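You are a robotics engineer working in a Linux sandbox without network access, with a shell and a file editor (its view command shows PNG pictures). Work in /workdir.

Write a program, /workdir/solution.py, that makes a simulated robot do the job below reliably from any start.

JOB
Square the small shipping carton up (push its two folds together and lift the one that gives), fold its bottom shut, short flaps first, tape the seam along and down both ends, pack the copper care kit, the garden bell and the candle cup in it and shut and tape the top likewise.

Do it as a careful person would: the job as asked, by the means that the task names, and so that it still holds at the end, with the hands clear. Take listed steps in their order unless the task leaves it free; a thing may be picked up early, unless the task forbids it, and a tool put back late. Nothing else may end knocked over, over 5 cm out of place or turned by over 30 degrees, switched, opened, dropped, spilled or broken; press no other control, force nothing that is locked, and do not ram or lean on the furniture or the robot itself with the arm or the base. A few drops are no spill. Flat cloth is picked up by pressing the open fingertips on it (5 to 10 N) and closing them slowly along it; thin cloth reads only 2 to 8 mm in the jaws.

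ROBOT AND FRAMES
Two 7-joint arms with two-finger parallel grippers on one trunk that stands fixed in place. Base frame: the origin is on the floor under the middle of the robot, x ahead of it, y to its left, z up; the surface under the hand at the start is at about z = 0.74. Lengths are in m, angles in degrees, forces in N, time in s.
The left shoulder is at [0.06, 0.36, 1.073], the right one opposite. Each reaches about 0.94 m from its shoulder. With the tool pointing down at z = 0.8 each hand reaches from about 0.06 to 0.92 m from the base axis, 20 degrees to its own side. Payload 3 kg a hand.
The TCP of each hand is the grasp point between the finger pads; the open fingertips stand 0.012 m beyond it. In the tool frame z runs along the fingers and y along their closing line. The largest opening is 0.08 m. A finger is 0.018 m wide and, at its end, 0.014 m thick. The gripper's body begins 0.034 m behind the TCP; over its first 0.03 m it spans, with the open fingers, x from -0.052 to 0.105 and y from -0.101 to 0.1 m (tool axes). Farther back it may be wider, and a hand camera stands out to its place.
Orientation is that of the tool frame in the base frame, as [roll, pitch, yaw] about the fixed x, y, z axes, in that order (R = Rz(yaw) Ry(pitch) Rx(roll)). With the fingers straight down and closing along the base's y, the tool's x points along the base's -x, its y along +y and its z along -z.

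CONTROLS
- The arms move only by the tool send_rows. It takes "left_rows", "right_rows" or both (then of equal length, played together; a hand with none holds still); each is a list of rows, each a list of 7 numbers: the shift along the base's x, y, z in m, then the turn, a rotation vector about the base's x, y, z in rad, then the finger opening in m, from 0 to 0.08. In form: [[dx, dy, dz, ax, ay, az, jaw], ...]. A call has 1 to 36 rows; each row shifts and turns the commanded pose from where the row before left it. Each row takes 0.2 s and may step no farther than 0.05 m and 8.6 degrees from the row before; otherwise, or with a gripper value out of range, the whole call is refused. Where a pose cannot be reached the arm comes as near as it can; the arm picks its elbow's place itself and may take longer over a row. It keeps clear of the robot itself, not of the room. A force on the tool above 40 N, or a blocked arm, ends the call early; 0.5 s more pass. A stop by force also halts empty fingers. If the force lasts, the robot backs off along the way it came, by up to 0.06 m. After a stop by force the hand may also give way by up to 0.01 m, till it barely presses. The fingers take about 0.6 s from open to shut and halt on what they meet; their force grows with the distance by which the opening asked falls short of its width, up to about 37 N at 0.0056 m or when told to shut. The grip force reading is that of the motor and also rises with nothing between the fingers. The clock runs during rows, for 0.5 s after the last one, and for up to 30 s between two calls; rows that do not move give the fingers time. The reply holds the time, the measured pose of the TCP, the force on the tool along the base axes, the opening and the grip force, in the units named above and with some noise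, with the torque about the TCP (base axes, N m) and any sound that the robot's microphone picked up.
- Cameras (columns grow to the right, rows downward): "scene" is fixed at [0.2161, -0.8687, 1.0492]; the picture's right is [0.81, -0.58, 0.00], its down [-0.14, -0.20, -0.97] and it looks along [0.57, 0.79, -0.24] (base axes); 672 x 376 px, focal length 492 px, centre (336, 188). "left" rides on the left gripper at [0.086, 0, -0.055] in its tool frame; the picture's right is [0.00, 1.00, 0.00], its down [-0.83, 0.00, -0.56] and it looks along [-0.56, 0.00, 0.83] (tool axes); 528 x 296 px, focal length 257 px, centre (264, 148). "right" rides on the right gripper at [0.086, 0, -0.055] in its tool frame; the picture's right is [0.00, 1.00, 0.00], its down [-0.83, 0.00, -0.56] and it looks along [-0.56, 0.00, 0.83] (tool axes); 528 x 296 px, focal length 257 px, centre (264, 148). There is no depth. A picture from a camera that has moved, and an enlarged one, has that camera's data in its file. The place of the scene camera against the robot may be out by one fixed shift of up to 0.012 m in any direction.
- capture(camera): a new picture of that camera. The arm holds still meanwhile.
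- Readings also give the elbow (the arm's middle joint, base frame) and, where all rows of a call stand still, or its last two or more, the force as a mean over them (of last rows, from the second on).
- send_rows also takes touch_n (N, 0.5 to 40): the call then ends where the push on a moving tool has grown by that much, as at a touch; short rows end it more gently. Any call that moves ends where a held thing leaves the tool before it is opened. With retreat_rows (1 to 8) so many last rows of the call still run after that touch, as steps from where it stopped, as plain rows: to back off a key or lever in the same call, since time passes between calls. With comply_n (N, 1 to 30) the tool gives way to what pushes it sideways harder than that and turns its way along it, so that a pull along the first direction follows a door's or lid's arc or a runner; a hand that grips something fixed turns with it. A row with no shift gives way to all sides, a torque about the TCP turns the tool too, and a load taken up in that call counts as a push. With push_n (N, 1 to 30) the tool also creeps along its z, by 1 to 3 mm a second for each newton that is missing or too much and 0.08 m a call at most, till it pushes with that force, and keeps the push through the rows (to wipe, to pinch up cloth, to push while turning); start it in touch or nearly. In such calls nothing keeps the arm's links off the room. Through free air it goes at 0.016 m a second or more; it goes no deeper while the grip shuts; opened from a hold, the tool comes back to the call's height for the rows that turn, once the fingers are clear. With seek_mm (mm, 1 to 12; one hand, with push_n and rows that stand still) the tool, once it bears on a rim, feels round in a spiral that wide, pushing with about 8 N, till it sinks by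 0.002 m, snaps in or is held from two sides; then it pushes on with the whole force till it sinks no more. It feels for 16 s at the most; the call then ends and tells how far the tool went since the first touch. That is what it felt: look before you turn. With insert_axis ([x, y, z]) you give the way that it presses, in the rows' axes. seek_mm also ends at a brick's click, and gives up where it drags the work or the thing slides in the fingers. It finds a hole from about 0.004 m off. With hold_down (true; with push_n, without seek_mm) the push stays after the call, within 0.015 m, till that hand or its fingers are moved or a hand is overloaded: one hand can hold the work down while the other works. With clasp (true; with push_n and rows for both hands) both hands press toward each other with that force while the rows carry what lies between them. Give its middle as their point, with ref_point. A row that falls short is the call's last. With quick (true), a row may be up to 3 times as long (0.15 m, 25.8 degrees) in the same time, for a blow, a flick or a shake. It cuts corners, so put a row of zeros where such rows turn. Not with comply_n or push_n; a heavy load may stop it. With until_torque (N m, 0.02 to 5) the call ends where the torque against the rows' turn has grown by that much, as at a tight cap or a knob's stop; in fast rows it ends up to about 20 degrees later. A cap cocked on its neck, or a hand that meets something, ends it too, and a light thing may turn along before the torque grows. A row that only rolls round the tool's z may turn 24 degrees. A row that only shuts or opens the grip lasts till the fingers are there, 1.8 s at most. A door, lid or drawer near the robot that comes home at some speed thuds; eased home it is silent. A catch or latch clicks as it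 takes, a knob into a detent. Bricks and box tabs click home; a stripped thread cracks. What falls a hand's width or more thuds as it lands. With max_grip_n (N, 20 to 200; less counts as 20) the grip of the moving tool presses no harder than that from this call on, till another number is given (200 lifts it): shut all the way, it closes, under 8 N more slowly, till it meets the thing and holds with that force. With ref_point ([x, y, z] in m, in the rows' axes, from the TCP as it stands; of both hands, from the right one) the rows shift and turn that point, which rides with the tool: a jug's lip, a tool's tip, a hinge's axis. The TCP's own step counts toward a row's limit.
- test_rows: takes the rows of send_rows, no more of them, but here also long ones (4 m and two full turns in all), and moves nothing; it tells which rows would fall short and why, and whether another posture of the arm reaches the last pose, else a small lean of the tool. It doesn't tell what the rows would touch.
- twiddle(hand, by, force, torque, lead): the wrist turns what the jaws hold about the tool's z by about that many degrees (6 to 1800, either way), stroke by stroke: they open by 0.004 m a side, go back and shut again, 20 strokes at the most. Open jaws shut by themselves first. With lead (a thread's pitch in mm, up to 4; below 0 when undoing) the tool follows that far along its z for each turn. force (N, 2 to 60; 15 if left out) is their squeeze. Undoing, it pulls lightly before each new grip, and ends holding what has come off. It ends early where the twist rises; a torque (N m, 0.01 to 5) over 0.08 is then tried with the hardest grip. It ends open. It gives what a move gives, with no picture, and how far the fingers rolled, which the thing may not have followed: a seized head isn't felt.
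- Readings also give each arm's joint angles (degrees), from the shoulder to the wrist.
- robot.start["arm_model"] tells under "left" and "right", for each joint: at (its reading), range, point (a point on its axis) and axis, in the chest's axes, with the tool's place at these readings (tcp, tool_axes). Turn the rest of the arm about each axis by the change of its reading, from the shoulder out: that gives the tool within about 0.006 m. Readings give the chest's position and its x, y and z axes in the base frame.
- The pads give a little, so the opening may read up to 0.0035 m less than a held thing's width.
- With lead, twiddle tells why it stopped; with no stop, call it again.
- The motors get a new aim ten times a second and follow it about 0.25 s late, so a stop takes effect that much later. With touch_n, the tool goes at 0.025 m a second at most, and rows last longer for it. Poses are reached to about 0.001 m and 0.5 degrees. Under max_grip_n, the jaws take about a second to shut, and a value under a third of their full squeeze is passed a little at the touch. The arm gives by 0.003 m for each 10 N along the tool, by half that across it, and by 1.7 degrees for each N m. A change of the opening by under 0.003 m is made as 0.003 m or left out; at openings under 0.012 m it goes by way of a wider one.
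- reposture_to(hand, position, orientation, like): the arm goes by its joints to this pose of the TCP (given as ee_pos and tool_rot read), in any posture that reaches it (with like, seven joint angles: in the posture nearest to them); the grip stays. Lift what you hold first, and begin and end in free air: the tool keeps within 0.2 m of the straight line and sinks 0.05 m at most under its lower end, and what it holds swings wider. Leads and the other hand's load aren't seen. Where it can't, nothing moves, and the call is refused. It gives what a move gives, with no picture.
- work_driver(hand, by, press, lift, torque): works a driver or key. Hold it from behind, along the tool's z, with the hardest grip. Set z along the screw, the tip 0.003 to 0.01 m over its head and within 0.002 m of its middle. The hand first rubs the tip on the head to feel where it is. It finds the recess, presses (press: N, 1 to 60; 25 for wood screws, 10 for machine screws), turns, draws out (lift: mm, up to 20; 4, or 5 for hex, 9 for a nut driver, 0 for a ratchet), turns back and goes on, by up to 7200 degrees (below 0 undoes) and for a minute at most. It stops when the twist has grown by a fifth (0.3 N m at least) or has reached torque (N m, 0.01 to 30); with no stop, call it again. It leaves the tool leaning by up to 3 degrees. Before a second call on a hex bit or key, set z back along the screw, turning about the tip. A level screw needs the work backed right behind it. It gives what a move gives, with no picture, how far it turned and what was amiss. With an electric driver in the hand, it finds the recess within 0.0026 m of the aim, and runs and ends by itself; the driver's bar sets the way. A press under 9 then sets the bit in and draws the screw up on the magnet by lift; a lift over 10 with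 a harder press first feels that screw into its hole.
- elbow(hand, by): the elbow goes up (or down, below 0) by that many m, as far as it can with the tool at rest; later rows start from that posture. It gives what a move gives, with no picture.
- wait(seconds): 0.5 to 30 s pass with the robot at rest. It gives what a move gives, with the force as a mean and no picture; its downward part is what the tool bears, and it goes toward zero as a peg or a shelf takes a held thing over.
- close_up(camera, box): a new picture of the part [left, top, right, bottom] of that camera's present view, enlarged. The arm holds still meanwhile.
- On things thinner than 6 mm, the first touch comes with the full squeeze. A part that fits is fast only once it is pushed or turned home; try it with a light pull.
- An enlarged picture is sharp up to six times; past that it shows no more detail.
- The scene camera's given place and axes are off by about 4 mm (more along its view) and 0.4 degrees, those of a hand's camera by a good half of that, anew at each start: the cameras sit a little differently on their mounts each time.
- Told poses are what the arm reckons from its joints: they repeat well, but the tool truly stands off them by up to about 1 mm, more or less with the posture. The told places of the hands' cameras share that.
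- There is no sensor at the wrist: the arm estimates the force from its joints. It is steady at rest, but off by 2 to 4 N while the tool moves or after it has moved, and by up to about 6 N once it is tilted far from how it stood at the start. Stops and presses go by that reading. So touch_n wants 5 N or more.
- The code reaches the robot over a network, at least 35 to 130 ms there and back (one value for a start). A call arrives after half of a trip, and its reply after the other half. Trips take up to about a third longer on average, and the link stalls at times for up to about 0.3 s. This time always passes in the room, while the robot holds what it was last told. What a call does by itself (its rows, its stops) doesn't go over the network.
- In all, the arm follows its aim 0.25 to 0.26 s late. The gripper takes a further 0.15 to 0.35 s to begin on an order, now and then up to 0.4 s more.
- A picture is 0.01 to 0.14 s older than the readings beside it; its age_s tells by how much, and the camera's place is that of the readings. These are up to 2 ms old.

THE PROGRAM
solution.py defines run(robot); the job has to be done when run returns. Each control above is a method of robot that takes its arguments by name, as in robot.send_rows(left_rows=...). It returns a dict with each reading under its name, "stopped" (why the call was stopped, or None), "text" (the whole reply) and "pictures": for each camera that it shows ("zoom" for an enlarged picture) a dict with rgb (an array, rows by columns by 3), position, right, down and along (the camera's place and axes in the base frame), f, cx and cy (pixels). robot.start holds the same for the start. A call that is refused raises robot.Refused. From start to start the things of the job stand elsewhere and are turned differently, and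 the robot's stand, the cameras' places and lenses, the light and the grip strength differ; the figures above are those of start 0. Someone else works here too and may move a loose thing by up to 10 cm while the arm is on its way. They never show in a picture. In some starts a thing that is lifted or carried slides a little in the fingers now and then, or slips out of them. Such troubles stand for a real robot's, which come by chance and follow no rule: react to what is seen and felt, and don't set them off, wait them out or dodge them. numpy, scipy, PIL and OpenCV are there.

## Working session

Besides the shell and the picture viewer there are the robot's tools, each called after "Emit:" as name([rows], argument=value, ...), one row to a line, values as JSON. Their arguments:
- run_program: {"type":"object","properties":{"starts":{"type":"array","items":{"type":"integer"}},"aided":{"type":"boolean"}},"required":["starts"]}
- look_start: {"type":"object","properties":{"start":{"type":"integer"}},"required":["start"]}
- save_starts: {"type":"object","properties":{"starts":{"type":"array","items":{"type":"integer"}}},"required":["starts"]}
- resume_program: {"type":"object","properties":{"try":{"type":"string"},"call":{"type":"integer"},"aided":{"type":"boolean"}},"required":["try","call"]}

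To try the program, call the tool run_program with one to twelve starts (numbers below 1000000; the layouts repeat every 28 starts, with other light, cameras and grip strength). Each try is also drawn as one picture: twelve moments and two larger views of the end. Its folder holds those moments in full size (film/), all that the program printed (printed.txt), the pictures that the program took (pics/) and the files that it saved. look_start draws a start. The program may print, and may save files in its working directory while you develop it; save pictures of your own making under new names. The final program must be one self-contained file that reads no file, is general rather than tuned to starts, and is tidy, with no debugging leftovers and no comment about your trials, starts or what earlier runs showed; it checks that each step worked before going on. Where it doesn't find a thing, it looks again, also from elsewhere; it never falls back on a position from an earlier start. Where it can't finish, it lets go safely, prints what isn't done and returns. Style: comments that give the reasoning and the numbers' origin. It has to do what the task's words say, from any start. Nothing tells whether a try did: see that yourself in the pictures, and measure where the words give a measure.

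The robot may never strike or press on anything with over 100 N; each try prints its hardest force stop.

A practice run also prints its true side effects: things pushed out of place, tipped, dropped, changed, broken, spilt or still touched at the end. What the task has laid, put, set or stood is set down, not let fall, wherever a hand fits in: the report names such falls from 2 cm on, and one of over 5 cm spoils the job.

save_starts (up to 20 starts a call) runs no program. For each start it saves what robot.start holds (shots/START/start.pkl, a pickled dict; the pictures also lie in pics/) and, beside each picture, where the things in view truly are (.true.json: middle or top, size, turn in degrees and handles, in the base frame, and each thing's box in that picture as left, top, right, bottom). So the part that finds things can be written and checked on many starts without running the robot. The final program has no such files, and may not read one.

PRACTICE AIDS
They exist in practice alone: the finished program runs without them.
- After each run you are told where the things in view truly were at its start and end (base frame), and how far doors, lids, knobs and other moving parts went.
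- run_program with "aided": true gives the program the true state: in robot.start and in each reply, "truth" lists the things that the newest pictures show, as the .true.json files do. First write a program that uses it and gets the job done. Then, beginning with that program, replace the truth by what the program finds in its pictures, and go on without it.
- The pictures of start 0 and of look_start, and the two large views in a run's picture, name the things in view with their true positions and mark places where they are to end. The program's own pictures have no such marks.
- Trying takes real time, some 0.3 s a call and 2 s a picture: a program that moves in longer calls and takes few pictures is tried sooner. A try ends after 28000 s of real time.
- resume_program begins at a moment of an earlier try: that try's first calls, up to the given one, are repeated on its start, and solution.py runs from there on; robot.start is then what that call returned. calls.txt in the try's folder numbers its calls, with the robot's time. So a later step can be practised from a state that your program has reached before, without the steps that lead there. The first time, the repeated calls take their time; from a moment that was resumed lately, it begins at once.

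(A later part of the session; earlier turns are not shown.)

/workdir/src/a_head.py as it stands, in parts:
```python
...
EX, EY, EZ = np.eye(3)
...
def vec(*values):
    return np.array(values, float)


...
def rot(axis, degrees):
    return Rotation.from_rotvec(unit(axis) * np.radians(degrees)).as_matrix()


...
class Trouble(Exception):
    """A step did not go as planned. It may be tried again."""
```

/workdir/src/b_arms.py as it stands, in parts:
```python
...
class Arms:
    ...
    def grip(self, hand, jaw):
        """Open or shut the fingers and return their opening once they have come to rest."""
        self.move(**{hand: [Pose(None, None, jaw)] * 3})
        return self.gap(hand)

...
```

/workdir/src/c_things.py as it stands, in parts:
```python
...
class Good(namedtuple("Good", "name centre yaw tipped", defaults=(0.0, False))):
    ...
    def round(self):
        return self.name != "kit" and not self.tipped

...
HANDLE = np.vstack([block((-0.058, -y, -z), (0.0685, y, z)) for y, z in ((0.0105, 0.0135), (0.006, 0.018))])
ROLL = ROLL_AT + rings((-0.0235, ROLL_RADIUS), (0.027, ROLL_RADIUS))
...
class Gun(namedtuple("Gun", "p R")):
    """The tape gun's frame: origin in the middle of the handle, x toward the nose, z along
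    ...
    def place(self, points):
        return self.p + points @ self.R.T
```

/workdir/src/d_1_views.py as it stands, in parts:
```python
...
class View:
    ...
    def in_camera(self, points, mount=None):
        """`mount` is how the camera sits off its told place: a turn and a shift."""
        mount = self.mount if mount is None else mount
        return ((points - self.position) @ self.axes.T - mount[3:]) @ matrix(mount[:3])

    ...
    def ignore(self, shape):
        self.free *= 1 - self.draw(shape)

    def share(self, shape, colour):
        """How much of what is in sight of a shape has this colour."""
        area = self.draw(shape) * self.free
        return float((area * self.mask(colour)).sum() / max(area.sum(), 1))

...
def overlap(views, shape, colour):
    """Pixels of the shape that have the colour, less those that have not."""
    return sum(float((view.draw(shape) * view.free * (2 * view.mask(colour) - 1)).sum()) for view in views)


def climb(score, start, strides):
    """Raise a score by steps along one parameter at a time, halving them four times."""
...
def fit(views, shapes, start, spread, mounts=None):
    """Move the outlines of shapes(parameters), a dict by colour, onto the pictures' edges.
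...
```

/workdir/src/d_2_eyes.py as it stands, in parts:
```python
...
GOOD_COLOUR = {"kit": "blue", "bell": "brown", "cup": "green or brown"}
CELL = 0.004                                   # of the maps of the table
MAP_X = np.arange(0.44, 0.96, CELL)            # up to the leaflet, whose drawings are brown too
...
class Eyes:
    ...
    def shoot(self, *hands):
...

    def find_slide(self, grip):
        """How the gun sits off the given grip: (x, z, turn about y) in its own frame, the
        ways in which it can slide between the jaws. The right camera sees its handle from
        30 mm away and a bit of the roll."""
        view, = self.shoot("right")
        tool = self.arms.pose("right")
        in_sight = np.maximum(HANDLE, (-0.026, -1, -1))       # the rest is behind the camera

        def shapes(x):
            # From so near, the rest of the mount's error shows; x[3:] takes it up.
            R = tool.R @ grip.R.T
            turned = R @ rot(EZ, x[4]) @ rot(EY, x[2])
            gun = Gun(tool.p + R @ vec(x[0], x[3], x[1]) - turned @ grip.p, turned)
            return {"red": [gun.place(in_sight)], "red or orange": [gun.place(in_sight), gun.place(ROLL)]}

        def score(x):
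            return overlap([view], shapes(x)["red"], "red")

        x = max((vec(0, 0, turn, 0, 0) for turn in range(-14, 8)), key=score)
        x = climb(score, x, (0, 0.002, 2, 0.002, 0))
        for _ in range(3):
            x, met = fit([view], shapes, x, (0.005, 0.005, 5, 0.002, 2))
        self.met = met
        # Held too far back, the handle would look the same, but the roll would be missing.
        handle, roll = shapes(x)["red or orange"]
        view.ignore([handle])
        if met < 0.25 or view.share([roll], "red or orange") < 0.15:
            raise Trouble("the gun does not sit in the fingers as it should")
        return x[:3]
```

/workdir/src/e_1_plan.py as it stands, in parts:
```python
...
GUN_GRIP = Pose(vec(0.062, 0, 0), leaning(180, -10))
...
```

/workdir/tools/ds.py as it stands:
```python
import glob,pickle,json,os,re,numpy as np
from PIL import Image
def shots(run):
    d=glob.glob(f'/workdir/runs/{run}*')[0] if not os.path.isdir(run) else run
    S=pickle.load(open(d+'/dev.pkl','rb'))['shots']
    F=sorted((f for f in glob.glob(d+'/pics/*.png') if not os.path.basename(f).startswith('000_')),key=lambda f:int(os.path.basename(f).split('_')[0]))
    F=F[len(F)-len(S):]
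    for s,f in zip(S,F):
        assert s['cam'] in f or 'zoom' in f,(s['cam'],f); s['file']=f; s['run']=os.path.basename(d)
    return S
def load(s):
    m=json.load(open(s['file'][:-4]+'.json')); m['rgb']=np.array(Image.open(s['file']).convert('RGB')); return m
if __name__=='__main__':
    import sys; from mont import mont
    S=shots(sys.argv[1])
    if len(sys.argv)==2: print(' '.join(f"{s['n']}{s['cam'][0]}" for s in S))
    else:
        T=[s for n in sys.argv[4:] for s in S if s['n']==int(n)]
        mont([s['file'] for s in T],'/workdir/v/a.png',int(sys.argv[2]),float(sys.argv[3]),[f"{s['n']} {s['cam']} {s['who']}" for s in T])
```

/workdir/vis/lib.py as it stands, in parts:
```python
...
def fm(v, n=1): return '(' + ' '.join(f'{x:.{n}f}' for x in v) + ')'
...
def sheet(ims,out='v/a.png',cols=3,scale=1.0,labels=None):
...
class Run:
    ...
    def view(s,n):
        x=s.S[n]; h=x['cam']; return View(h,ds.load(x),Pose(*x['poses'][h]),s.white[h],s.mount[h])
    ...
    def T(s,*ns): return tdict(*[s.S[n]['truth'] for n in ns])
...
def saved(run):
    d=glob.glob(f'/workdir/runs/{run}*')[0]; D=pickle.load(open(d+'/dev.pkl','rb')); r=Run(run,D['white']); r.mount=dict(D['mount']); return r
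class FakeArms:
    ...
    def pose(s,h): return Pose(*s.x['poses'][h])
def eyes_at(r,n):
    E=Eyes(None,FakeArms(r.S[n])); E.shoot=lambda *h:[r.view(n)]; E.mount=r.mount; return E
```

```bash
cd /workdir && f(){ sed -E 's/0\.([0-9]{3})/.\1/g' | cut -c1-${1:-150}; }; grep -m1 -B4 "^!!" runs/071_start24/log.txt | f 250; grep find_slide runs/071_start26/log.txt | f; grep find_table runs/071_start16/log.txt; grep -h "push_folds:1358" runs/071*/log.txt | awk '{print $7,$10}' | tr '\n' ' '; cat > vis/t16.py <<'E'
exec(open('/workdir/vis/lib.py').read())
def truthline(r,n):
    s=r.S[n]; t=r.T(n).get('red tape gun')
    if t:
        p,R,_=s['poses']['right']; G=R@GUN_GRIP.R.T; o=p-G@GUN_GRIP.p
        print(n,s['who'][-16:],'H',(G.T@(vec(*t['handles'][0])-o)*1000).round(1),'C',(G.T@(vec(*t['centre'])-o)*1000).round(1))
ims=[];L=[]
for run in ('071_start7','071_start15'):
    r=saved(run); ns=[n for n,s in r.S.items() if s['step'].startswith('15')]
    for n in [n for n in ns if 'grip_on_gun' in r.S[n]['who']]: truthline(r,n)
    for n in [n for n in ns if r.S[n]['who'].startswith('seal') and r.S[n]['cam']=='left']: ims.append(r.view(n).picture['rgb']); L.append(f'{run} {n}')
r=saved('071_start26')
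for n in [n for n,s in r.S.items() if 'grip_on_gun' in s['who']][:2]: ims.append(r.view(n).picture['rgb']); L.append(f'26 {n}'); truthline(r,n)
sheet(ims,cols=2,scale=0.85,labels=L)
E
python3 vis/t16.py
```

```text
30 [43] take:1222<park:1243 L p(.860 .164 .765) F(1 -1 1) g47.7 q(2 69 11 70 -50 2 -144) 
31 [45] park:1245<park_goods:1259 L p(.860 .164 .835) F(1 -1 -1) g47.4 q(-1 60 15 78 -49 6 -146) 
32 [48] park:1246<park_goods:1259 L p(.620 .180 .835) F(1 -2 1) g47.4 q(50 39 -40 135 -31 -33 -136) 
33 [49] set_down:1229<park:1247 L p(.621 .178 .798) F(1 -2 0) g47.4 q(25 38 -7 135 -0 -33 -173) left hand out of reach, approached as far as the arm can: row 4 (row 4: joint 6 at its end (1 is at the shoulder); short by .009 m and 0.0 degrees)
!! recover <run_path>.Trouble: a pose was out of reach
   > find_slide (1.1 0.2 0.3) met 0.97
   > find_slide TROUBLE the gun does not sit in the fingers as it should met 0.08
   > find_slide TROUBLE the gun does not sit in the fingers as it should met 0.08
   > find_slide (2.5 -1.0 0.1) met 0.98
   > find_slide (2.2 -0.6 -0.0) met 0.97
   > find_slide TROUBLE the gun does not sit in the fingers as it should met 0.15
   > find_slide TROUBLE the gun does not sit in the fingers as it should met 0.09
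   > find_slide (1.8 -0.9 0.3) met 0.97
   > find_slide TROUBLE the gun does not sit in the fingers as it should met 0.10
   > find_slide TROUBLE the gun does not sit in the fingers as it should met 0.11
   > find_slide (2.0 -0.7 0.4) met 0.98
   > find_slide TROUBLE the gun does not sit in the fingers as it should met 0.16
   > find_slide TROUBLE the gun does not sit in the fingers as it should met 0.18
   > find_table (np.float64(0.504), np.float64(0.2979999999999998))
0.753) 1) 0.753) 1) 0.753) 1) 0.753) 1) 0.753) 3) 0.753) -0) 0.753) 0) 0.753) -0) 0.753) 2) 0.753) -0) 0.754) -1) 328 04<take_gun:1595 H [ 1.2  0.1 -0.1] C [94.5 17.4 -0.4]
331 n:1604<tape:1647 H [0.7 0.5 3.3] C [93.9 17.7 -2.4]
354 ut_gun_back:1611 H [72.7 -0.1  4.6] C [165.7  17.5  12. ]
401 04<take_gun:1595 H [ 0.9 -0.5  0.8] C [94.4 17.4  0.7]
404 n:1604<tape:1647 H [0.2 0.2 1.1] C [94.3 17.4  0.5]
424 ut_gun_back:1611 H [ 2.5  0.4 -0. ] C [95.8 17.5  0.6]
362 04<take_gun:1595 H [-0.2 -0.5 -0.6] C [93.4 16.8 -0.4]
365 n:1604<tape:1647 H [ 0.1  0.4 -0.4] C [93.1 17.3  0.2]
385 ut_gun_back:1611 H [ 2.4  0.4 -5.3] C [95.7 17.5  2.7]
418 04<take_gun:1595 H [ 0.6 -0.6 -0.2] C [94.2 16.7 -0.1]
421 n:1604<tape:1647 H [0.5 0.3 0.7] C [94.6 18.   0.2]
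441 ut_gun_back:1611 H [ 3.9  0.  -3. ] C [97.3 16.9  2.2]
157 04<take_gun:1595 H [-1.1 -0.2  0.6] C [92.6 16.8  0.4]
160 n:1604<tape:1647 H [ 0.2 -0.3  9.1] C [93.2 17.7 -3.9]
```

View /workdir/v/a.png

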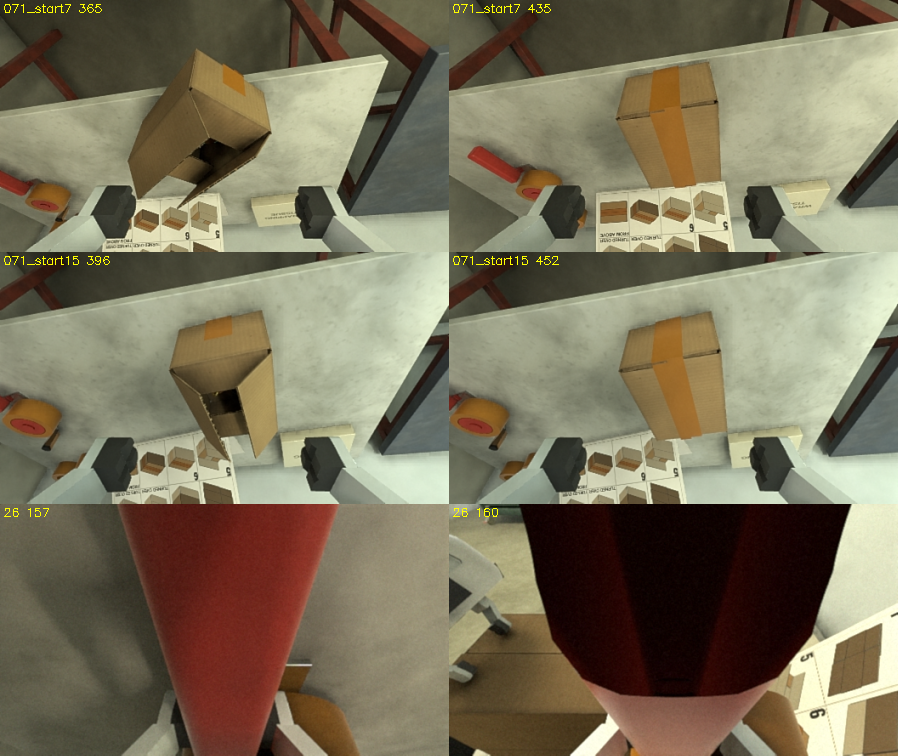

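```bash
cd /workdir && python3 - <<'E'
def sub(f,a,b):
    s=open(f).read(); assert s.count(a)==1,(f,a,s.count(a)); open(f,'w').write(s.replace(a,b))
def between(f,a,b,new):
    s=open(f).read(); i=s.index(a); j=s.index(b,i) if b else len(s); open(f,'w').write(s[:i]+new+s[j:])
Y='src/d_2_eyes.py'
between(Y,'    def find_slide',None,'''    def find_slide(self, grip):
        """How the gun sits off the given grip: (x, z, turn about y) in its own frame, the
        ways in which it can slide between the jaws. The right camera sees its handle from
        30 mm away and a bit of the roll."""
        view, = self.shoot("right")
        tool = self.arms.pose("right")

        def shapes(x):
            # From so near, the rest of the mount's error shows; x[3:] takes it up.
            R = tool.R @ grip.R.T
            turned = R @ rot(EZ, x[4]) @ rot(EY, x[2])
            gun = Gun(tool.p + R @ vec(x[0], x[3], x[1]) - turned @ grip.p, turned)
            # The camera shows nothing that is nearer than NEAREST, so the handle is cut there.
            handle, forward = gun.place(HANDLE), turned[:, 0]
            missing = np.maximum(NEAREST - view.in_camera(handle)[:, 2], 0)
            handle += np.outer(missing / (forward @ view.axes[2]), forward)
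            return {"red": [handle], "red or orange": [handle, gun.place(ROLL)]}

        def score(x):
            return overlap([view], shapes(x)["red"], "red")

        x = max((vec(0, 0, turn, 0, 0) for turn in range(-14, 12)), key=score)
        x = climb(score, x, (0, 0.002, 2, 0.002, 0))
        for _ in range(3):
            x, met = fit([view], shapes, x, (0.005, 0.003, 5, 0.002, 2))
        self.met = met
        # Held too far back, the handle would look the same, but the roll would be missing.
        handle, roll = shapes(x)["red or orange"]
        view.ignore([handle])
        self.roll = view.share([roll], "red or orange")
        if met < 0.25 or view.share([roll], "red or orange") < 0.15:
            raise Trouble("the gun does not sit in the fingers as it should")
        return x[:3]
''')
sub(Y,'CELL = 0.004 ','NEAREST = 0.02                                 # the hand cameras\' least distance\nCELL = 0.004 ')
E
cat > vis/t13.py <<'E'
exec(open('/workdir/vis/lib.py').read())
D=[]
for d in sorted(glob.glob('runs/069*')+glob.glob('runs/07*')):
    P=pickle.load(open(d+'/dev.pkl','rb')); r=Run('/workdir/'+d,P['white']); r.mount=dict(P['mount'])
    for n,s in r.S.items():
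        t=r.T(n).get('red tape gun')
        if 'grip_on_gun' in s['who'] and t:
            p,R,_=s['poses']['right']; G=R@GUN_GRIP.R.T; o=p-G@GUN_GRIP.p
            H=G.T@(vec(*t['handles'][0])-o); C=G.T@(vec(*t['centre'])-o)
            turn=np.degrees((H[2]-C[2])/(C[0]-H[0])); z=H[2]+(C[2]-H[2])*0.062/(C[0]-H[0])
            D.append((d[5:],r,n,H[0],z,turn))
tip=lambda z,turn:(z-0.175*np.radians(turn))*1000
for NEAREST in [float(a) for a in sys.argv[1:]]:
    rows=[]; bad=[]
    for k,(d,r,n,hx,z,turn) in enumerate(D):
        if abs(turn)<2.5 and k%4 and len(sys.argv)>2: continue
        E=eyes_at(r,n)
        try: x=E.find_slide(GUN_GRIP)
        except Trouble: bad.append(f'{d[4:]}:{n} x{hx*1000:.0f} t{turn:.1f} m{E.met:.2f} r{E.roll:.2f}'); continue
        rows.append((turn,(x[0]-hx)*1000,(x[1]-z)*1000,x[2]-turn,tip(x[1],x[2])-tip(z,turn),E.met,E.roll))
    A=np.array(rows)
    for nm,m in (('small',abs(A[:,0])<2.5),('big',abs(A[:,0])>=2.5)): print(NEAREST,nm,m.sum(),'mean',fm(A[m,1:].mean(0),1),'sd',fm(A[m,1:5].std(0),1),'max',fm(abs(A[m,1:5]).max(0),1),'min',fm(A[m,5:].min(0),2))
    print('  bad',bad)
E
python3 vis/t13.py 0.015 0.02 0.025
```

```text
0.015 small 34 mean (0.8 -0.6 0.1 -0.9 0.9 0.8) sd (1.1 0.6 0.3 1.1) max (3.3 2.3 0.6 3.1) min (0.68 0.41)
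0.015 big 15 mean (-2.6 1.1 -0.9 3.8 0.5 0.7) sd (2.1 1.6 0.8 3.9) max (5.2 3.6 2.3 9.4) min (0.26 0.47)
  bad ['start26:219 x1 t8.5 m0.23 r0.63', 'start7:354 x73 t-4.5 m0.08 r0.00']
0.02 small 34 mean (0.8 -0.6 0.1 -0.9 0.9 0.8) sd (1.0 0.6 0.3 1.2) max (3.0 2.3 0.7 3.2) min (0.68 0.41)
0.02 big 8 mean (-1.4 0.8 -1.4 5.0 0.6 0.7) sd (2.0 2.4 1.7 7.5) max (4.1 4.2 3.8 15.7) min (0.34 0.48)
  bad ['start26:160 x0 t8.0 m0.17 r0.64', 'start26:165 x0 t7.5 m0.15 r0.74', 'start26:215 x1 t8.3 m0.16 r0.78', 'start26:219 x1 t8.5 m0.12 r0.57', 'start26:247 x0 t8.1 m0.14 r0.77', 'start26:251 x1 t8.9 m0.14 r0.76', 'start26:290 x2 t9.2 m0.15 r0.79', 'start26:294 x1 t8.5 m0.16 r0.61', 'start7:354 x73 t-4.5 m0.08 r0.00']
0.025 small 34 mean (0.8 -0.6 0.1 -0.7 0.8 0.8) sd (1.2 0.7 0.3 1.4) max (3.7 2.3 0.8 3.1) min (0.55 0.38)
0.025 big 5 mean (0.0 -1.0 -0.1 -0.8 0.7 0.7) sd (0.3 0.4 0.2 0.6) max (0.5 1.4 0.3 1.8) min (0.35 0.47)
  bad ['start7:133 x-0 t5.3 m0.20 r0.83', 'start7:138 x-0 t5.5 m0.18 r0.68', 'start7:139 x-0 t5.5 m0.18 r0.68', 'start26:160 x0 t8.0 m0.07 r0.60', 'start26:165 x0 t7.5 m0.05 r0.65', 'start26:215 x1 t8.3 m0.06 r0.73', 'start26:219 x1 t8.5 m0.06 r0.55', 'start26:247 x0 t8.1 m0.06 r0.73', 'start26:251 x1 t8.9 m0.05 r0.67', 'start26:290 x2 t9.2 m0.06 r0.74', 'start26:294 x1 t8.5 m0.05 r0.57', 'start7:354 x73 t-4.5 m0.08 r0.00']
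```

```bash
cd /workdir && ls src tools vis ex 2>/dev/null && wc -l src/*.py && cat src/a_head.py src/b_arms.py
```

```text
ex:
e1.py
e10.py
e11.py
e12.py
e13.py
e14.py
e15.py
e16.py
e17.py
e18.py
e19.py
e2.py
e20.py
e21.py
e22.py
e23.py
e24.py
e25.py
e26.py
e27.py
e28.py
e29.py
e3.py
e30.py
e31.py
e32.py
e33.py
e34.py
e4.py
e5.py
e6.py
e7.py
e8.py
e9.py
t1.py
t2.py
t3.py
t4.py
tp.py

src:
a_head.py
b_arms.py
c_things.py
d_1_views.py
d_2_eyes.py
dev.py
e_1_plan.py
e_2_job.py

tools:
build.py
ds.py
geo.py
k1.py
k10.py
k11.py
k12.py
k2.py
k3.py
k4.py
k5.py
k6.py
k7.py
k8.py
k9.py
kin.py
last.sh
lay.py
lg.sh
lib0.py
lj.sh
mk.sh
mont.py
ortho.py
pv.py

vis:
lib.py
t1.py
t10.py
t11.py
t12.py
t13.py
t14.py
t15.py
t16.py
t2.py
t3.py
t4.py
t5.py
t6.py
t7.py
t8.py
t9.py
   80 src/a_head.py
  173 src/b_arms.py
  126 src/c_things.py
  195 src/d_1_views.py
  298 src/d_2_eyes.py
  116 src/dev.py
  106 src/e_1_plan.py
  717 src/e_2_job.py
 1811 total
"""Set up a flat shipping carton, tape its bottom, pack three things, tape its top.

The work is done at one place in front of the robot that both arms reach well:
  1. the goods are parked to the left of that place and the flat carton is slid onto it,
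  2. the carton is squared into a tube and stood on its top flaps,
  3. the bottom, now uppermost, is folded (short flaps first) and taped,
  4. the box is turned over and packed, and the top is folded and taped the same way.
Things are found by fitting their known shapes to the hand cameras' pictures. Every step
looks first and checks afterwards, and is repeated if the check fails.

Lengths are in m, angles in degrees, all in the robot's base frame unless said otherwise.
"""
from collections import namedtuple

import cv2
import numpy as np
from scipy.spatial.transform import Rotation

# ---------------------------------------------------------------------------------------
# Geometry
# ---------------------------------------------------------------------------------------
EX, EY, EZ = np.eye(3)
DOWN = np.diag([-1.0, 1.0, -1.0])   # fingers down, closing along y, camera toward the robot
TABLE = 0.74                        # height of the table top


def vec(*values):
    return np.array(values, float)


def unit(v):
    return v / np.linalg.norm(v)


def sin(degrees):
    return np.sin(np.radians(degrees))


def cos(degrees):
    return np.cos(np.radians(degrees))


def wrap(angle, period=360.0):
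    """The equivalent angle that is nearest to zero."""
    return (angle + period / 2) % period - period / 2


def heading(degrees):
    return vec(cos(degrees), sin(degrees), 0)


def azimuth(v):
    return np.degrees(np.arctan2(v[1], v[0]))


def at_height(p, z):
    return vec(p[0], p[1], z)


def rot(axis, degrees):
    return Rotation.from_rotvec(unit(axis) * np.radians(degrees)).as_matrix()


def rotvec(R):
    return Rotation.from_matrix(R).as_rotvec()


def matrix(rotation_vector):
    return Rotation.from_rotvec(rotation_vector).as_matrix()


def leaning(toward, lean=0.0):
    """Tool axes with the camera on the side `toward` (an azimuth) and the fingers tilted
    from straight down by `lean` to that side, which lifts the camera."""
    return rot(EZ, toward) @ rot(EY, -lean) @ np.diag([1.0, -1.0, -1.0])


class Trouble(Exception):
    """A step did not go as planned. It may be tried again."""


# ---------------------------------------------------------------------------------------
# Arms
# ---------------------------------------------------------------------------------------
Pose = namedtuple("Pose", "p R jaw", defaults=(None, None))   # None: stays as it is
HANDS = ("left", "right")
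SIDE = {"left": 1, "right": -1}
OPEN = 0.08
CAMERA_AT = vec(0.086, 0, -0.055)          # hand camera, tool frame
CAMERA_ALONG = unit(vec(-0.56, 0, 0.83))
# Fingers are 18 mm wide and end 12 mm beyond the TCP, so these are the two edges of their
# ends. A tool that leans touches with one of them.
TIP_CAMERA_SIDE = vec(0.009, 0, 0.012)
TIP_FAR_SIDE = vec(-0.009, 0, 0.012)
TIP_MIDDLE = vec(0, 0, 0.012)
# The last joint spans 328 degrees. As a twist about the vertical from DOWN, the middle of
# that span is here; a hand must not be turned through the side opposite to it.
TWIST_MIDDLE = {"left": -60.0, "right": 60.0}


def tip_pose(point, R, jaw=None, tip=TIP_CAMERA_SIDE):
    """The pose that puts an edge of the fingertips at `point`."""
    return Pose(point - R @ tip, R, jaw)


def view_pose(target, turn, slant, distance):
    """The pose from which the hand camera sees `target` in the middle of its picture,
    `slant` off the vertical, looking toward the azimuth `turn`."""
    R = rot(EZ, turn) @ rot(EY, 34.0 - slant) @ DOWN      # the camera is mounted at 34 degrees
    return Pose(target - R @ (CAMERA_ALONG * distance + CAMERA_AT), R, OPEN)


def swing_twist(hand, R):
    """Split a tool orientation into its lean (a rotation vector) and its twist."""
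    axis = np.cross(-EZ, R[:, 2])
    size = np.linalg.norm(axis)
    swing = axis / max(size, 1e-9) * np.arctan2(size, -R[2, 2])
    twist = azimuth((matrix(swing).T @ R @ DOWN.T)[:, 0])
    return swing, TWIST_MIDDLE[hand] + wrap(twist - TWIST_MIDDLE[hand])


class Arms:
    """Turns absolute poses into the robot's relative rows, and failures into Trouble."""

    def __init__(self, robot):
        self.robot = robot
        self.reading = robot.start
        self.heard = ""
        self.aim = {}
        for hand in HANDS:
            self.aim[hand] = self.pose(hand)

    def pose(self, hand):
        angles = self.reading[hand + "_tool_rot"]
        return Pose(vec(*self.reading[hand + "_ee_pos"]),
                    Rotation.from_euler("xyz", angles, degrees=True).as_matrix(),
                    self.gap(hand))

    def gap(self, hand):
        return min(max(self.reading[hand + "_finger_gap"], 0.0), OPEN)

    def force(self, hand):
        return vec(*self.reading[hand + "_ft_force"])

    def _aim_from_reading(self, hands):
        for hand in hands:
            self.aim[hand] = self.pose(hand)._replace(jaw=self.aim[hand].jaw)

    def _filled(self, pose, before):
        return Pose(*(old if new is None else new for new, old in zip(pose, before)))

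    def move(self, speed=0.2, turn=35.0, touch=None, **ways):
        """Move in straight lines through `left=` and/or `right=`, each a Pose or a list
        of them (lists of equal length are played together). Speeds are in m/s and deg/s.
        With `touch` (N) the move ends at a contact; returns whether it did."""
        ways = {h: [way] if isinstance(way, Pose) else way for h, way in ways.items()}
        rows = {hand: [] for hand in ways}
        now = {hand: self.aim[hand] for hand in ways}
        for poses in zip(*ways.values()):
            goal = {h: self._filled(pose, now[h]) for h, pose in zip(ways, poses)}
            step = {h: np.r_[goal[h].p - now[h].p, rotvec(goal[h].R @ now[h].R.T)] for h in ways}
            # A row lasts 0.2 s and may go 0.05 m and 8.6 degrees.
            count = max(max(np.linalg.norm(s[:3]) / min(0.2 * speed, 0.049),
                            np.degrees(np.linalg.norm(s[3:])) / min(0.2 * turn, 8.4))
                        for s in step.values())
            count = max(1, int(np.ceil(count - 1e-6)))
            for hand in ways:
                rows[hand] += [[*map(float, step[hand] / count), float(goal[hand].jaw)]] * count
            now = goal
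        options = {} if touch is None else {"touch_n": touch}
        for first in range(0, len(next(iter(rows.values()))), 36):
            part = {hand: rows[hand][first:first + 36] for hand in ways}
            try:
                reply = self.robot.send_rows(**{h + "_rows": part[h] for h in ways}, **options)
            except self.robot.Refused as refusal:
                raise Trouble(f"a move was refused ({refusal})")
            self.reading = reply
            self.heard += "".join(line for line in reply["text"].splitlines() if "heard" in line)
            for hand in ways:
                p, R, jaw = self.aim[hand]
                for row in part[hand]:
                    p, R, jaw = p + row[:3], matrix(row[3:6]) @ R, row[6]
                self.aim[hand] = Pose(p, R, jaw)
            if reply["stopped"] or "out of reach" in reply["text"]:
                self._aim_from_reading(ways)
                reason = reply["stopped"] or "a pose was out of reach"
                if touch is not None and "as was asked" in reason:
                    return True
                raise Trouble(reason)
        return False

    def _legs(self, ways):
        """Cut free-air moves into legs along which lean and twist change evenly and
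        apart, so that the wrist takes the way round that its last joint allows."""
        ways = {h: [way] if isinstance(way, Pose) else way for h, way in ways.items()}
        legs = {hand: [] for hand in ways}
        now = {hand: self.aim[hand] for hand in ways}
        for poses in zip(*ways.values()):
            goal = {h: self._filled(pose, now[h]) for h, pose in zip(ways, poses)}
            ends = {h: (*swing_twist(h, now[h].R), *swing_twist(h, goal[h].R)) for h in ways}
            count = 1 + int(max(abs(e[3] - e[1]) for e in ends.values()) / 33)
            for hand, (swing0, twist0, swing1, twist1) in ends.items():
                for t in np.arange(1, count + 1) / count:
                    lean = matrix(swing0 + t * (swing1 - swing0))
                    R = lean @ rot(EZ, twist0 + t * (twist1 - twist0)) @ DOWN
                    p = now[hand].p + t * (goal[hand].p - now[hand].p)
                    legs[hand].append(Pose(p, R, goal[hand].jaw))
            now = goal
        return legs

    def fly(self, speed=0.24, **ways):
        """Like move, but through free air. On arrival the aim is set to the measured
        pose, which clears any offset that earlier stops have left."""
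        # Two rows at rest let the arm catch up with its aim before it is read.
        legs = {hand: way + way[-1:] * 2 for hand, way in self._legs(ways).items()}
        self.move(speed=speed, turn=42, **legs)
        self._aim_from_reading(ways)

    def can_fly(self, hand, way):
        rows, now = [], self.aim[hand]
        for pose in self._legs({hand: way})[hand]:
            rows.append([*map(float, np.r_[pose.p - now.p, rotvec(pose.R @ now.R.T)]), OPEN])
            now = pose
        try:
            return "every row is in reach" in self.robot.test_rows(**{hand + "_rows": rows})["text"]
        except self.robot.Refused:
            return False

    def shifted(self, hand, by, jaw=None):
        return Pose(self.aim[hand].p + by, None, jaw)

    def grip(self, hand, jaw):
        """Open or shut the fingers and return their opening once they have come to rest."""
        self.move(**{hand: [Pose(None, None, jaw)] * 3})
        return self.gap(hand)

    def wait(self, seconds):
        self.reading = self.robot.wait(seconds=seconds)

    def take_posture(self, hand, joints):
        """The elbow drifts with every move. Bring it back, the hand staying where it is."""
        if np.abs(vec(*self.reading[hand + "_joint angles"]) - joints).max() > 8:
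            try:
                self.reading = self.robot.reposture_to(
                    hand=hand, position=self.reading[hand + "_ee_pos"],
                    orientation=self.reading[hand + "_tool_rot"], like=list(joints))
            except self.robot.Refused:
                self.raise_elbow(hand)
            self._aim_from_reading([hand])

    def raise_elbow(self, hand):
        self.reading = self.robot.elbow(hand=hand, by=0.3)
```

```bash
cd /workdir && cat src/c_things.py src/d_1_views.py
```

```text
# ---------------------------------------------------------------------------------------
# The things of the job (sizes measured on them)
# ---------------------------------------------------------------------------------------
BOARD = 0.0036           # thickness of the corrugated board
HALF_LONG = 0.1118       # middle of the box to the middle of a short wall
HALF_SHORT = 0.0768      # middle of the box to the middle of a long wall
WALL = 0.111             # height of the walls
FLAP = 0.075             # hinge to free edge
FLAT_SHEAR = -88.0       # the flat carton is a tube that is sheared this far


def block(low, high):
    """The corners of a block whose edges run along the axes."""
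    return np.array([(x, y, z) for x in (low[0], high[0]) for y in (low[1], high[1])
                     for z in (low[2], high[2])], float)


def rings(*profile):
    """Points of a body of revolution about z, from (height, radius) pairs."""
    around = np.arange(0, 360, 10)
    return np.vstack([np.column_stack([r * cos(around), r * sin(around), np.full(len(around), z)])
                      for z, r in profile])


class Box(namedtuple("Box", "stance centre yaw shear flaps", defaults=(0.0, (0.0,) * 4))):
    """The carton. `stance` is "lying" (on a long wall), "inverted" (on its top flaps) or
    "upright". `centre` is the point of the table under its middle, `yaw` the direction
    of the long walls and `shear` how far the short walls lean that way. On the flat
    carton, yaw thus points from the raised fold, which gives, to the other one.
    `flaps` holds how far the upper flaps are bent inward: the short ones at +along and
    -along, then the long ones at +across and -across."""

    @property
    def is_flat(self):
        return self.shear < -80

    @property
    def along(self):
        return heading(self.yaw)

    @property
    def across(self):
        return heading(self.yaw + 90)

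    @property
    def hinge(self):
        """Height over the table of the upper long flaps' hinges."""
        return FLAP + WALL + 0.0005 if self.stance == "inverted" else WALL + 0.002

    def point(self, along, across, up):
        """A point in the box's own directions; `up` counts from the long flaps' hinges."""
        return self.centre + along * self.along + across * self.across + (self.hinge + up) * EZ

    def shape(self):
        """Convex parts: the four upper flaps, the walls as one, and straight lower flaps."""
        long, short = HALF_LONG - BOARD / 2, HALF_SHORT - BOARD / 2     # inside
        if self.stance == "lying":
            wide, axis = EZ, -self.across
            middle = self.centre + (BOARD + short * cos(self.shear)) * EZ
        else:
            wide, axis, middle = self.across, EZ, self.point(0, 0, -WALL / 2)
        slanted = wide * cos(self.shear) + self.along * sin(self.shear)
        square = self.along * cos(self.shear) - wide * sin(self.shear)
        # Of each wall: the middle of its inside, its direction, its outward normal and
        # its half length. The short flaps are hinged one board lower than the long ones.
        sides = [(middle + s * long * self.along, slanted, s * square, short, BOARD) for s in (1, -1)]
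        sides += [(middle + s * short * slanted, self.along, s * wide, long, 0.0) for s in (1, -1)]
        upper, walls, lower = [], [], []
        for (inside, direction, out, half, lowered), angle in zip(sides, self.flaps):
            centre = inside + out * BOARD / 2
            panel = block((-half, -BOARD / 2, -WALL / 2), (half, BOARD / 2, WALL / 2))
            flap = block((0.002 - half, -BOARD / 2, 0), (half - 0.002, BOARD / 2, FLAP))
            bent = [direction, out * cos(angle) + axis * sin(angle), axis * cos(angle) - out * sin(angle)]
            hinge = (WALL / 2 + 0.001 - lowered) * axis
            walls.append(centre + panel @ [direction, out, axis])
            upper.append(centre + hinge + flap @ bent)
            lower.append(centre - hinge + flap @ [direction, out, -axis])
        return upper + [np.vstack(walls)] + ([] if self.stance == "upright" else lower)


SIZE = {"kit": (0.092, 0.050, 0.032), "bell": (0.053, 0.053, 0.051), "cup": (0.049, 0.049, 0.038)}
GOOD_SHAPE = {
    "kit": [block((-0.045, -0.0247, 0), (0.045, 0.0247, 0.033))],
    "bell": [rings((0, 0.0263), (0.002, 0.0263), (0.011, 0.0225)),
             rings((0.011, 0.0225), (0.024, 0.0205), (0.032, 0.016), (0.038, 0.0107), (0.041, 0.003))],
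    "cup": [rings((0, 0.0225), (0.038, 0.0233))]}


class Good(namedtuple("Good", "name centre yaw tipped", defaults=(0.0, False))):
    """A thing to be packed; `centre` is the point of the table under its middle. Tipped,
    the kit lies on a long side and the round ones lie with their axis along `yaw`."""

    @property
    def tilt(self):
        return rot(EX if self.name == "kit" else EY, 90 * self.tipped)

    @property
    def size(self):
        return np.abs(self.tilt @ SIZE[self.name])

    @property
    def round(self):
        return self.name != "kit" and not self.tipped

    def shape(self):
        R = rot(EZ, self.yaw) @ self.tilt
        return [self.centre + self.size[2] / 2 * EZ + (part - SIZE[self.name][2] / 2 * EZ) @ R.T
                for part in GOOD_SHAPE[self.name]]


GUN_HEIGHT = 0.029                      # of the gun's origin, as it lies
ROLL_AT, ROLL_RADIUS = vec(0.1295, 0.027, 0), 0.053
ROLLER_AT = vec(0.2368, -0.0324, 0)     # the pressure roller, 12 mm in radius
HANDLE = np.vstack([block((-0.058, -y, -z), (0.0685, y, z)) for y, z in ((0.0105, 0.0135), (0.006, 0.018))])
ROLL = ROLL_AT + rings((-0.0235, ROLL_RADIUS), (0.027, ROLL_RADIUS))
HUB = ROLL_AT + rings((0.0257, 0.037))


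class Gun(namedtuple("Gun", "p R")):
    """The tape gun's frame: origin in the middle of the handle, x toward the nose, z along
    the axis of the roll (up as it lies on the table)."""

    def place(self, points):
        return self.p + points @ self.R.T


# ---------------------------------------------------------------------------------------
# Pictures, and fitting a known shape to them
# ---------------------------------------------------------------------------------------
def ramp(x, low, high):
    return np.clip((x - low) / (high - low), 0, 1)


# Colours by two ratios that shade does not change: warm = log(R/B), green = log(G/sqrt(RB)),
# both 0 on the table. Measured (warm, green): floor and tissue box (0.15, 0), board
# (0.5 to 0.9, 0.05), copper (0.7, -0.05), tape (1.1, 0.2), the gun's red (1, -0.5), the
# kit's blue (-0.8, 0) and the cup's green (-0.1, 0.3). The limits lie between these.
COLOURS = {
    "brown": lambda warm, green: ramp(warm, 0.15, 0.4) * ramp(green, -0.3, -0.15),
    "copper": lambda warm, green: ramp(warm, 0.4, 0.6) * ramp(green, 0.05, 0.0),
    "orange": lambda warm, green: ramp(warm, 0.6, 0.9) * ramp(green, 0.02, 0.12),
    "red": lambda warm, green: ramp(warm, 0.1, 0.3) * ramp(green, -0.1, -0.25),
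    "red or orange": lambda warm, green: ramp(warm, 0.25, 0.6),
    "blue": lambda warm, green: ramp(warm, -0.2, -0.45),
    "green": lambda warm, green: ramp(warm, 0.45, 0.25) * ramp(green, 0.06, 0.16),
    "green or brown": lambda warm, green: np.maximum(ramp(warm, 0.15, 0.4), ramp(green, 0.06, 0.16)),
}


def sample(image, pixels):
    """Interpolated values at an array of (column, row); 0 outside the picture."""
    pixels = np.clip(pixels, -9, 9999).astype(np.float32)
    return cv2.remap(image, pixels[..., 0], pixels[..., 1], cv2.INTER_LINEAR)


class View:
    """A hand camera's picture. A shape is a list of convex parts, each an array of points."""

    def __init__(self, hand, picture, pose, white, mount):
        self.hand, self.picture, self.mount = hand, picture, mount
        self.position = vec(*picture["position"])
        self.axes = np.array([picture[axis] for axis in ("right", "down", "along")], float)
        # The added 4 keeps the grain of black pixels from passing for colour.
        self.rgb = ((picture["rgb"] + 4.0) / white).astype(np.float32)
        red, green, blue = cv2.split(np.log(cv2.GaussianBlur(self.rgb, (0, 0), 0.7)))
        self.warm, self.green, self.light = red - blue, green - (red + blue) / 2, green
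        self.masks = {}
        finger = np.vstack([block((-0.012, -0.002, -0.03), (0.012, 0.016, 0.014)),
                            block((-0.014, 0.004, -0.03), (0.014, 0.03, -0.015))]) + pose.jaw / 2 * EY
        self.free = 1 - self.draw([pose.p + finger * (1, side, 1) @ pose.R.T for side in (1, -1)])

    def mask(self, colour):
        if colour not in self.masks:
            mask = self.masks[colour] = COLOURS[colour](self.warm, self.green).astype(np.float32)
            if colour == "blue":       # fill in the kit's white lettering
                for patch in cv2.findContours(np.uint8(mask > 0.9), cv2.RETR_EXTERNAL, cv2.CHAIN_APPROX_SIMPLE)[0]:
                    cv2.fillConvexPoly(mask, cv2.convexHull(patch), 1)
        return self.masks[colour]

    def in_camera(self, points, mount=None):
        """`mount` is how the camera sits off its told place: a turn and a shift."""
        mount = self.mount if mount is None else mount
        return ((points - self.position) @ self.axes.T - mount[3:]) @ matrix(mount[:3])

    def project(self, points, mount=None):
        local = self.in_camera(points, mount)
        flat = local[..., :2] / np.maximum(local[..., 2:], 0.003)
        # Pixel (0, 0) covers the picture's coordinates from 0 to 1.
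        return self.picture["f"] * flat + (self.picture["cx"] - 0.5, self.picture["cy"] - 0.5)

    def faces(self, shape):
        return all(self.in_camera(part)[:, 2].min() > 0.003 for part in shape)

    def draw(self, shape):
        canvas = np.zeros(self.rgb.shape[:2], np.float32)
        for part in shape:
            corners = np.round(self.project(part) * 16).astype(np.int32)
            cv2.fillConvexPoly(canvas, cv2.convexHull(corners), 1, shift=4)
        return canvas

    def ignore(self, shape):
        self.free *= 1 - self.draw(shape)

    def share(self, shape, colour):
        """How much of what is in sight of a shape has this colour."""
        area = self.draw(shape) * self.free
        return float((area * self.mask(colour)).sum() / max(area.sum(), 1))

    def from_above(self, image, xs, ys, z):
        """The image as it falls on a level plane: a row for each x, a column for each y."""
        return sample(image, self.project(np.stack(np.meshgrid(xs, ys, z, indexing="ij"), -1)[:, :, 0]))

    def outline(self, shape):
        """Spots 3 pixels apart round the shape's outline, as far as it is in sight: the
        two points that each lies between, how far between, its pixel and its normal."""
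        pixels = self.project(np.vstack(shape))
        ends, first = [], 0
        for part in shape:
            hull = cv2.convexHull(pixels[first:first + len(part)].astype(np.float32), returnPoints=False)
            ends.append(first + np.column_stack([hull, np.roll(hull, -1)]))
            first += len(part)
        ends = np.vstack(ends)
        sides = pixels[ends[:, 1]] - pixels[ends[:, 0]]
        reached = np.cumsum(np.linalg.norm(sides, axis=1) + 1e-9)
        way = np.arange(0, reached[-1], 3.0)
        side = np.searchsorted(reached, way)
        length = np.diff(reached, prepend=0)[side]
        between = (1 - (reached[side] - way) / length)[:, None]
        spots = pixels[ends[side, 0]] + between * sides[side]
        normals = sides[side, ::-1] * (1, -1) / length[:, None]
        drawn = self.draw(shape)
        inner, outer = (spots - 2.5 * normals)[None], (spots + 2.5 * normals)[None]
        keep = ((sample(drawn * self.free, inner) > 0.9) & (sample((1 - drawn) * self.free, outer) > 0.9))[0]
        return ends[side][keep], between[keep], spots[keep], normals[keep]

    def edges(self, spots, normals, colour, reach):
        """How far along each normal the colour ends, in pixels; NaN where it does not."""
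        steps = np.arange(-reach - 3, reach + 3.1, 0.5)
        pixels = spots[:, None] + steps[:, None] * normals[:, None]
        kernel = np.r_[0, np.ones(5), 0, -np.ones(5), 0].astype(np.float32)[None] / 5
        drop = cv2.filter2D(sample(self.mask(colour), pixels), -1, kernel)[:, 6:-6]
        best = np.argmax(drop - 0.2 * np.abs(steps[6:-6]) / reach, axis=1)
        rows = np.arange(len(spots))[:, None]
        window = rows, best[:, None] + np.arange(13)
        # To a fraction of a pixel: each colour across the edge is a blend of those on
        # its two sides, and the inner one's parts add up to the edge's place.
        colours = sample(self.rgb, pixels)[window]
        inner, outer = colours[:, :2].mean(axis=1)[:, None], colours[:, -2:].mean(axis=1)[:, None]
        plane = np.cross(inner, outer)
        of_inner = np.maximum((np.cross(colours, outer) * plane).sum(axis=2), 0)
        of_outer = np.maximum((np.cross(inner, colours) * plane).sum(axis=2), 0)
        blend = (of_inner / (of_inner + of_outer + 1e-12))[:, 2:-2]
        found = (drop[rows[:, 0], best] > 0.4) & (sample(self.free, pixels)[window].min(axis=1) > 0.9)
        return np.where(found, steps[best + 6] + 0.5 * (blend.sum(axis=1) - 4.5), np.nan)


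def overlap(views, shape, colour):
    """Pixels of the shape that have the colour, less those that have not."""
    return sum(float((view.draw(shape) * view.free * (2 * view.mask(colour) - 1)).sum()) for view in views)


def climb(score, start, strides):
    """Raise a score by steps along one parameter at a time, halving them four times."""
    best, top = vec(*start), score(start)
    for scale in (1, 0.5, 0.25, 0.125, 0.0625):
        for _ in range(8):
            before = top
            for step in np.diag(strides)[np.nonzero(strides)] * scale:
                for trial in (best + step, best - step):
                    value = score(trial)
                    if value > top:
                        best, top = trial, value
                        break
            if top == before:
                break
    return best


def fit(views, shapes, start, spread, mounts=None):
    """Move the outlines of shapes(parameters), a dict by colour, onto the pictures' edges.
    `spread` is how far each parameter may be expected to be off its start. With
    mounts(parameters), a dict by hand, the cameras' mounts are fitted too.
    Returns the parameters and the share of the outline that has met an edge."""
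    start, spread = vec(*start), vec(*spread)

    def mount(view, x):
        return mounts(x)[view.hand] if mounts else view.mount

    def misses(x):
        points = {colour: np.vstack(shape) for colour, shape in shapes(x).items()}
        parts = []
        for view, colour, ends, between, goals, normals in matches:
            a, b = view.project(points[colour], mount(view, x))[ends.T]
            parts.append(((a + between * (b - a) - goals) * normals).sum(axis=1))
        return np.concatenate(parts)

    x = start
    for reach in (9, 5, 3, 2):
        matches, total = [], 0
        for view in views:
            view.mount = mount(view, x)
            for colour, shape in shapes(x).items():
                ends, between, spots, normals = view.outline(shape)
                if len(spots) and view.faces(shape):
                    total += len(spots)
                    offsets = view.edges(spots, normals, colour, reach)
                    goals, found = spots + offsets[:, None] * normals, np.isfinite(offsets)
                    matches.append((view, colour, ends[found], between[found], goals[found], normals[found]))
        if total < 12:
            return x, 0.0
        for _ in range(3):
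            miss = misses(x)
            slope = np.column_stack([(misses(x + step) - miss) * 1000 for step in np.diag(spread) / 1000])
            # Edges of other things count the less the farther off they are. Neighbouring
            # spots err alike, so each is only trusted to about 2 pixels.
            weighted = slope.T / (1 + (miss / (0.35 * reach)) ** 2) / 2 ** 2
            x = x - spread * np.linalg.solve(weighted @ slope + np.eye(len(x)),
                                             weighted @ miss + (x - start) / spread)
    return x, float((np.abs(misses(x)) < 1.5).sum() / total)
```

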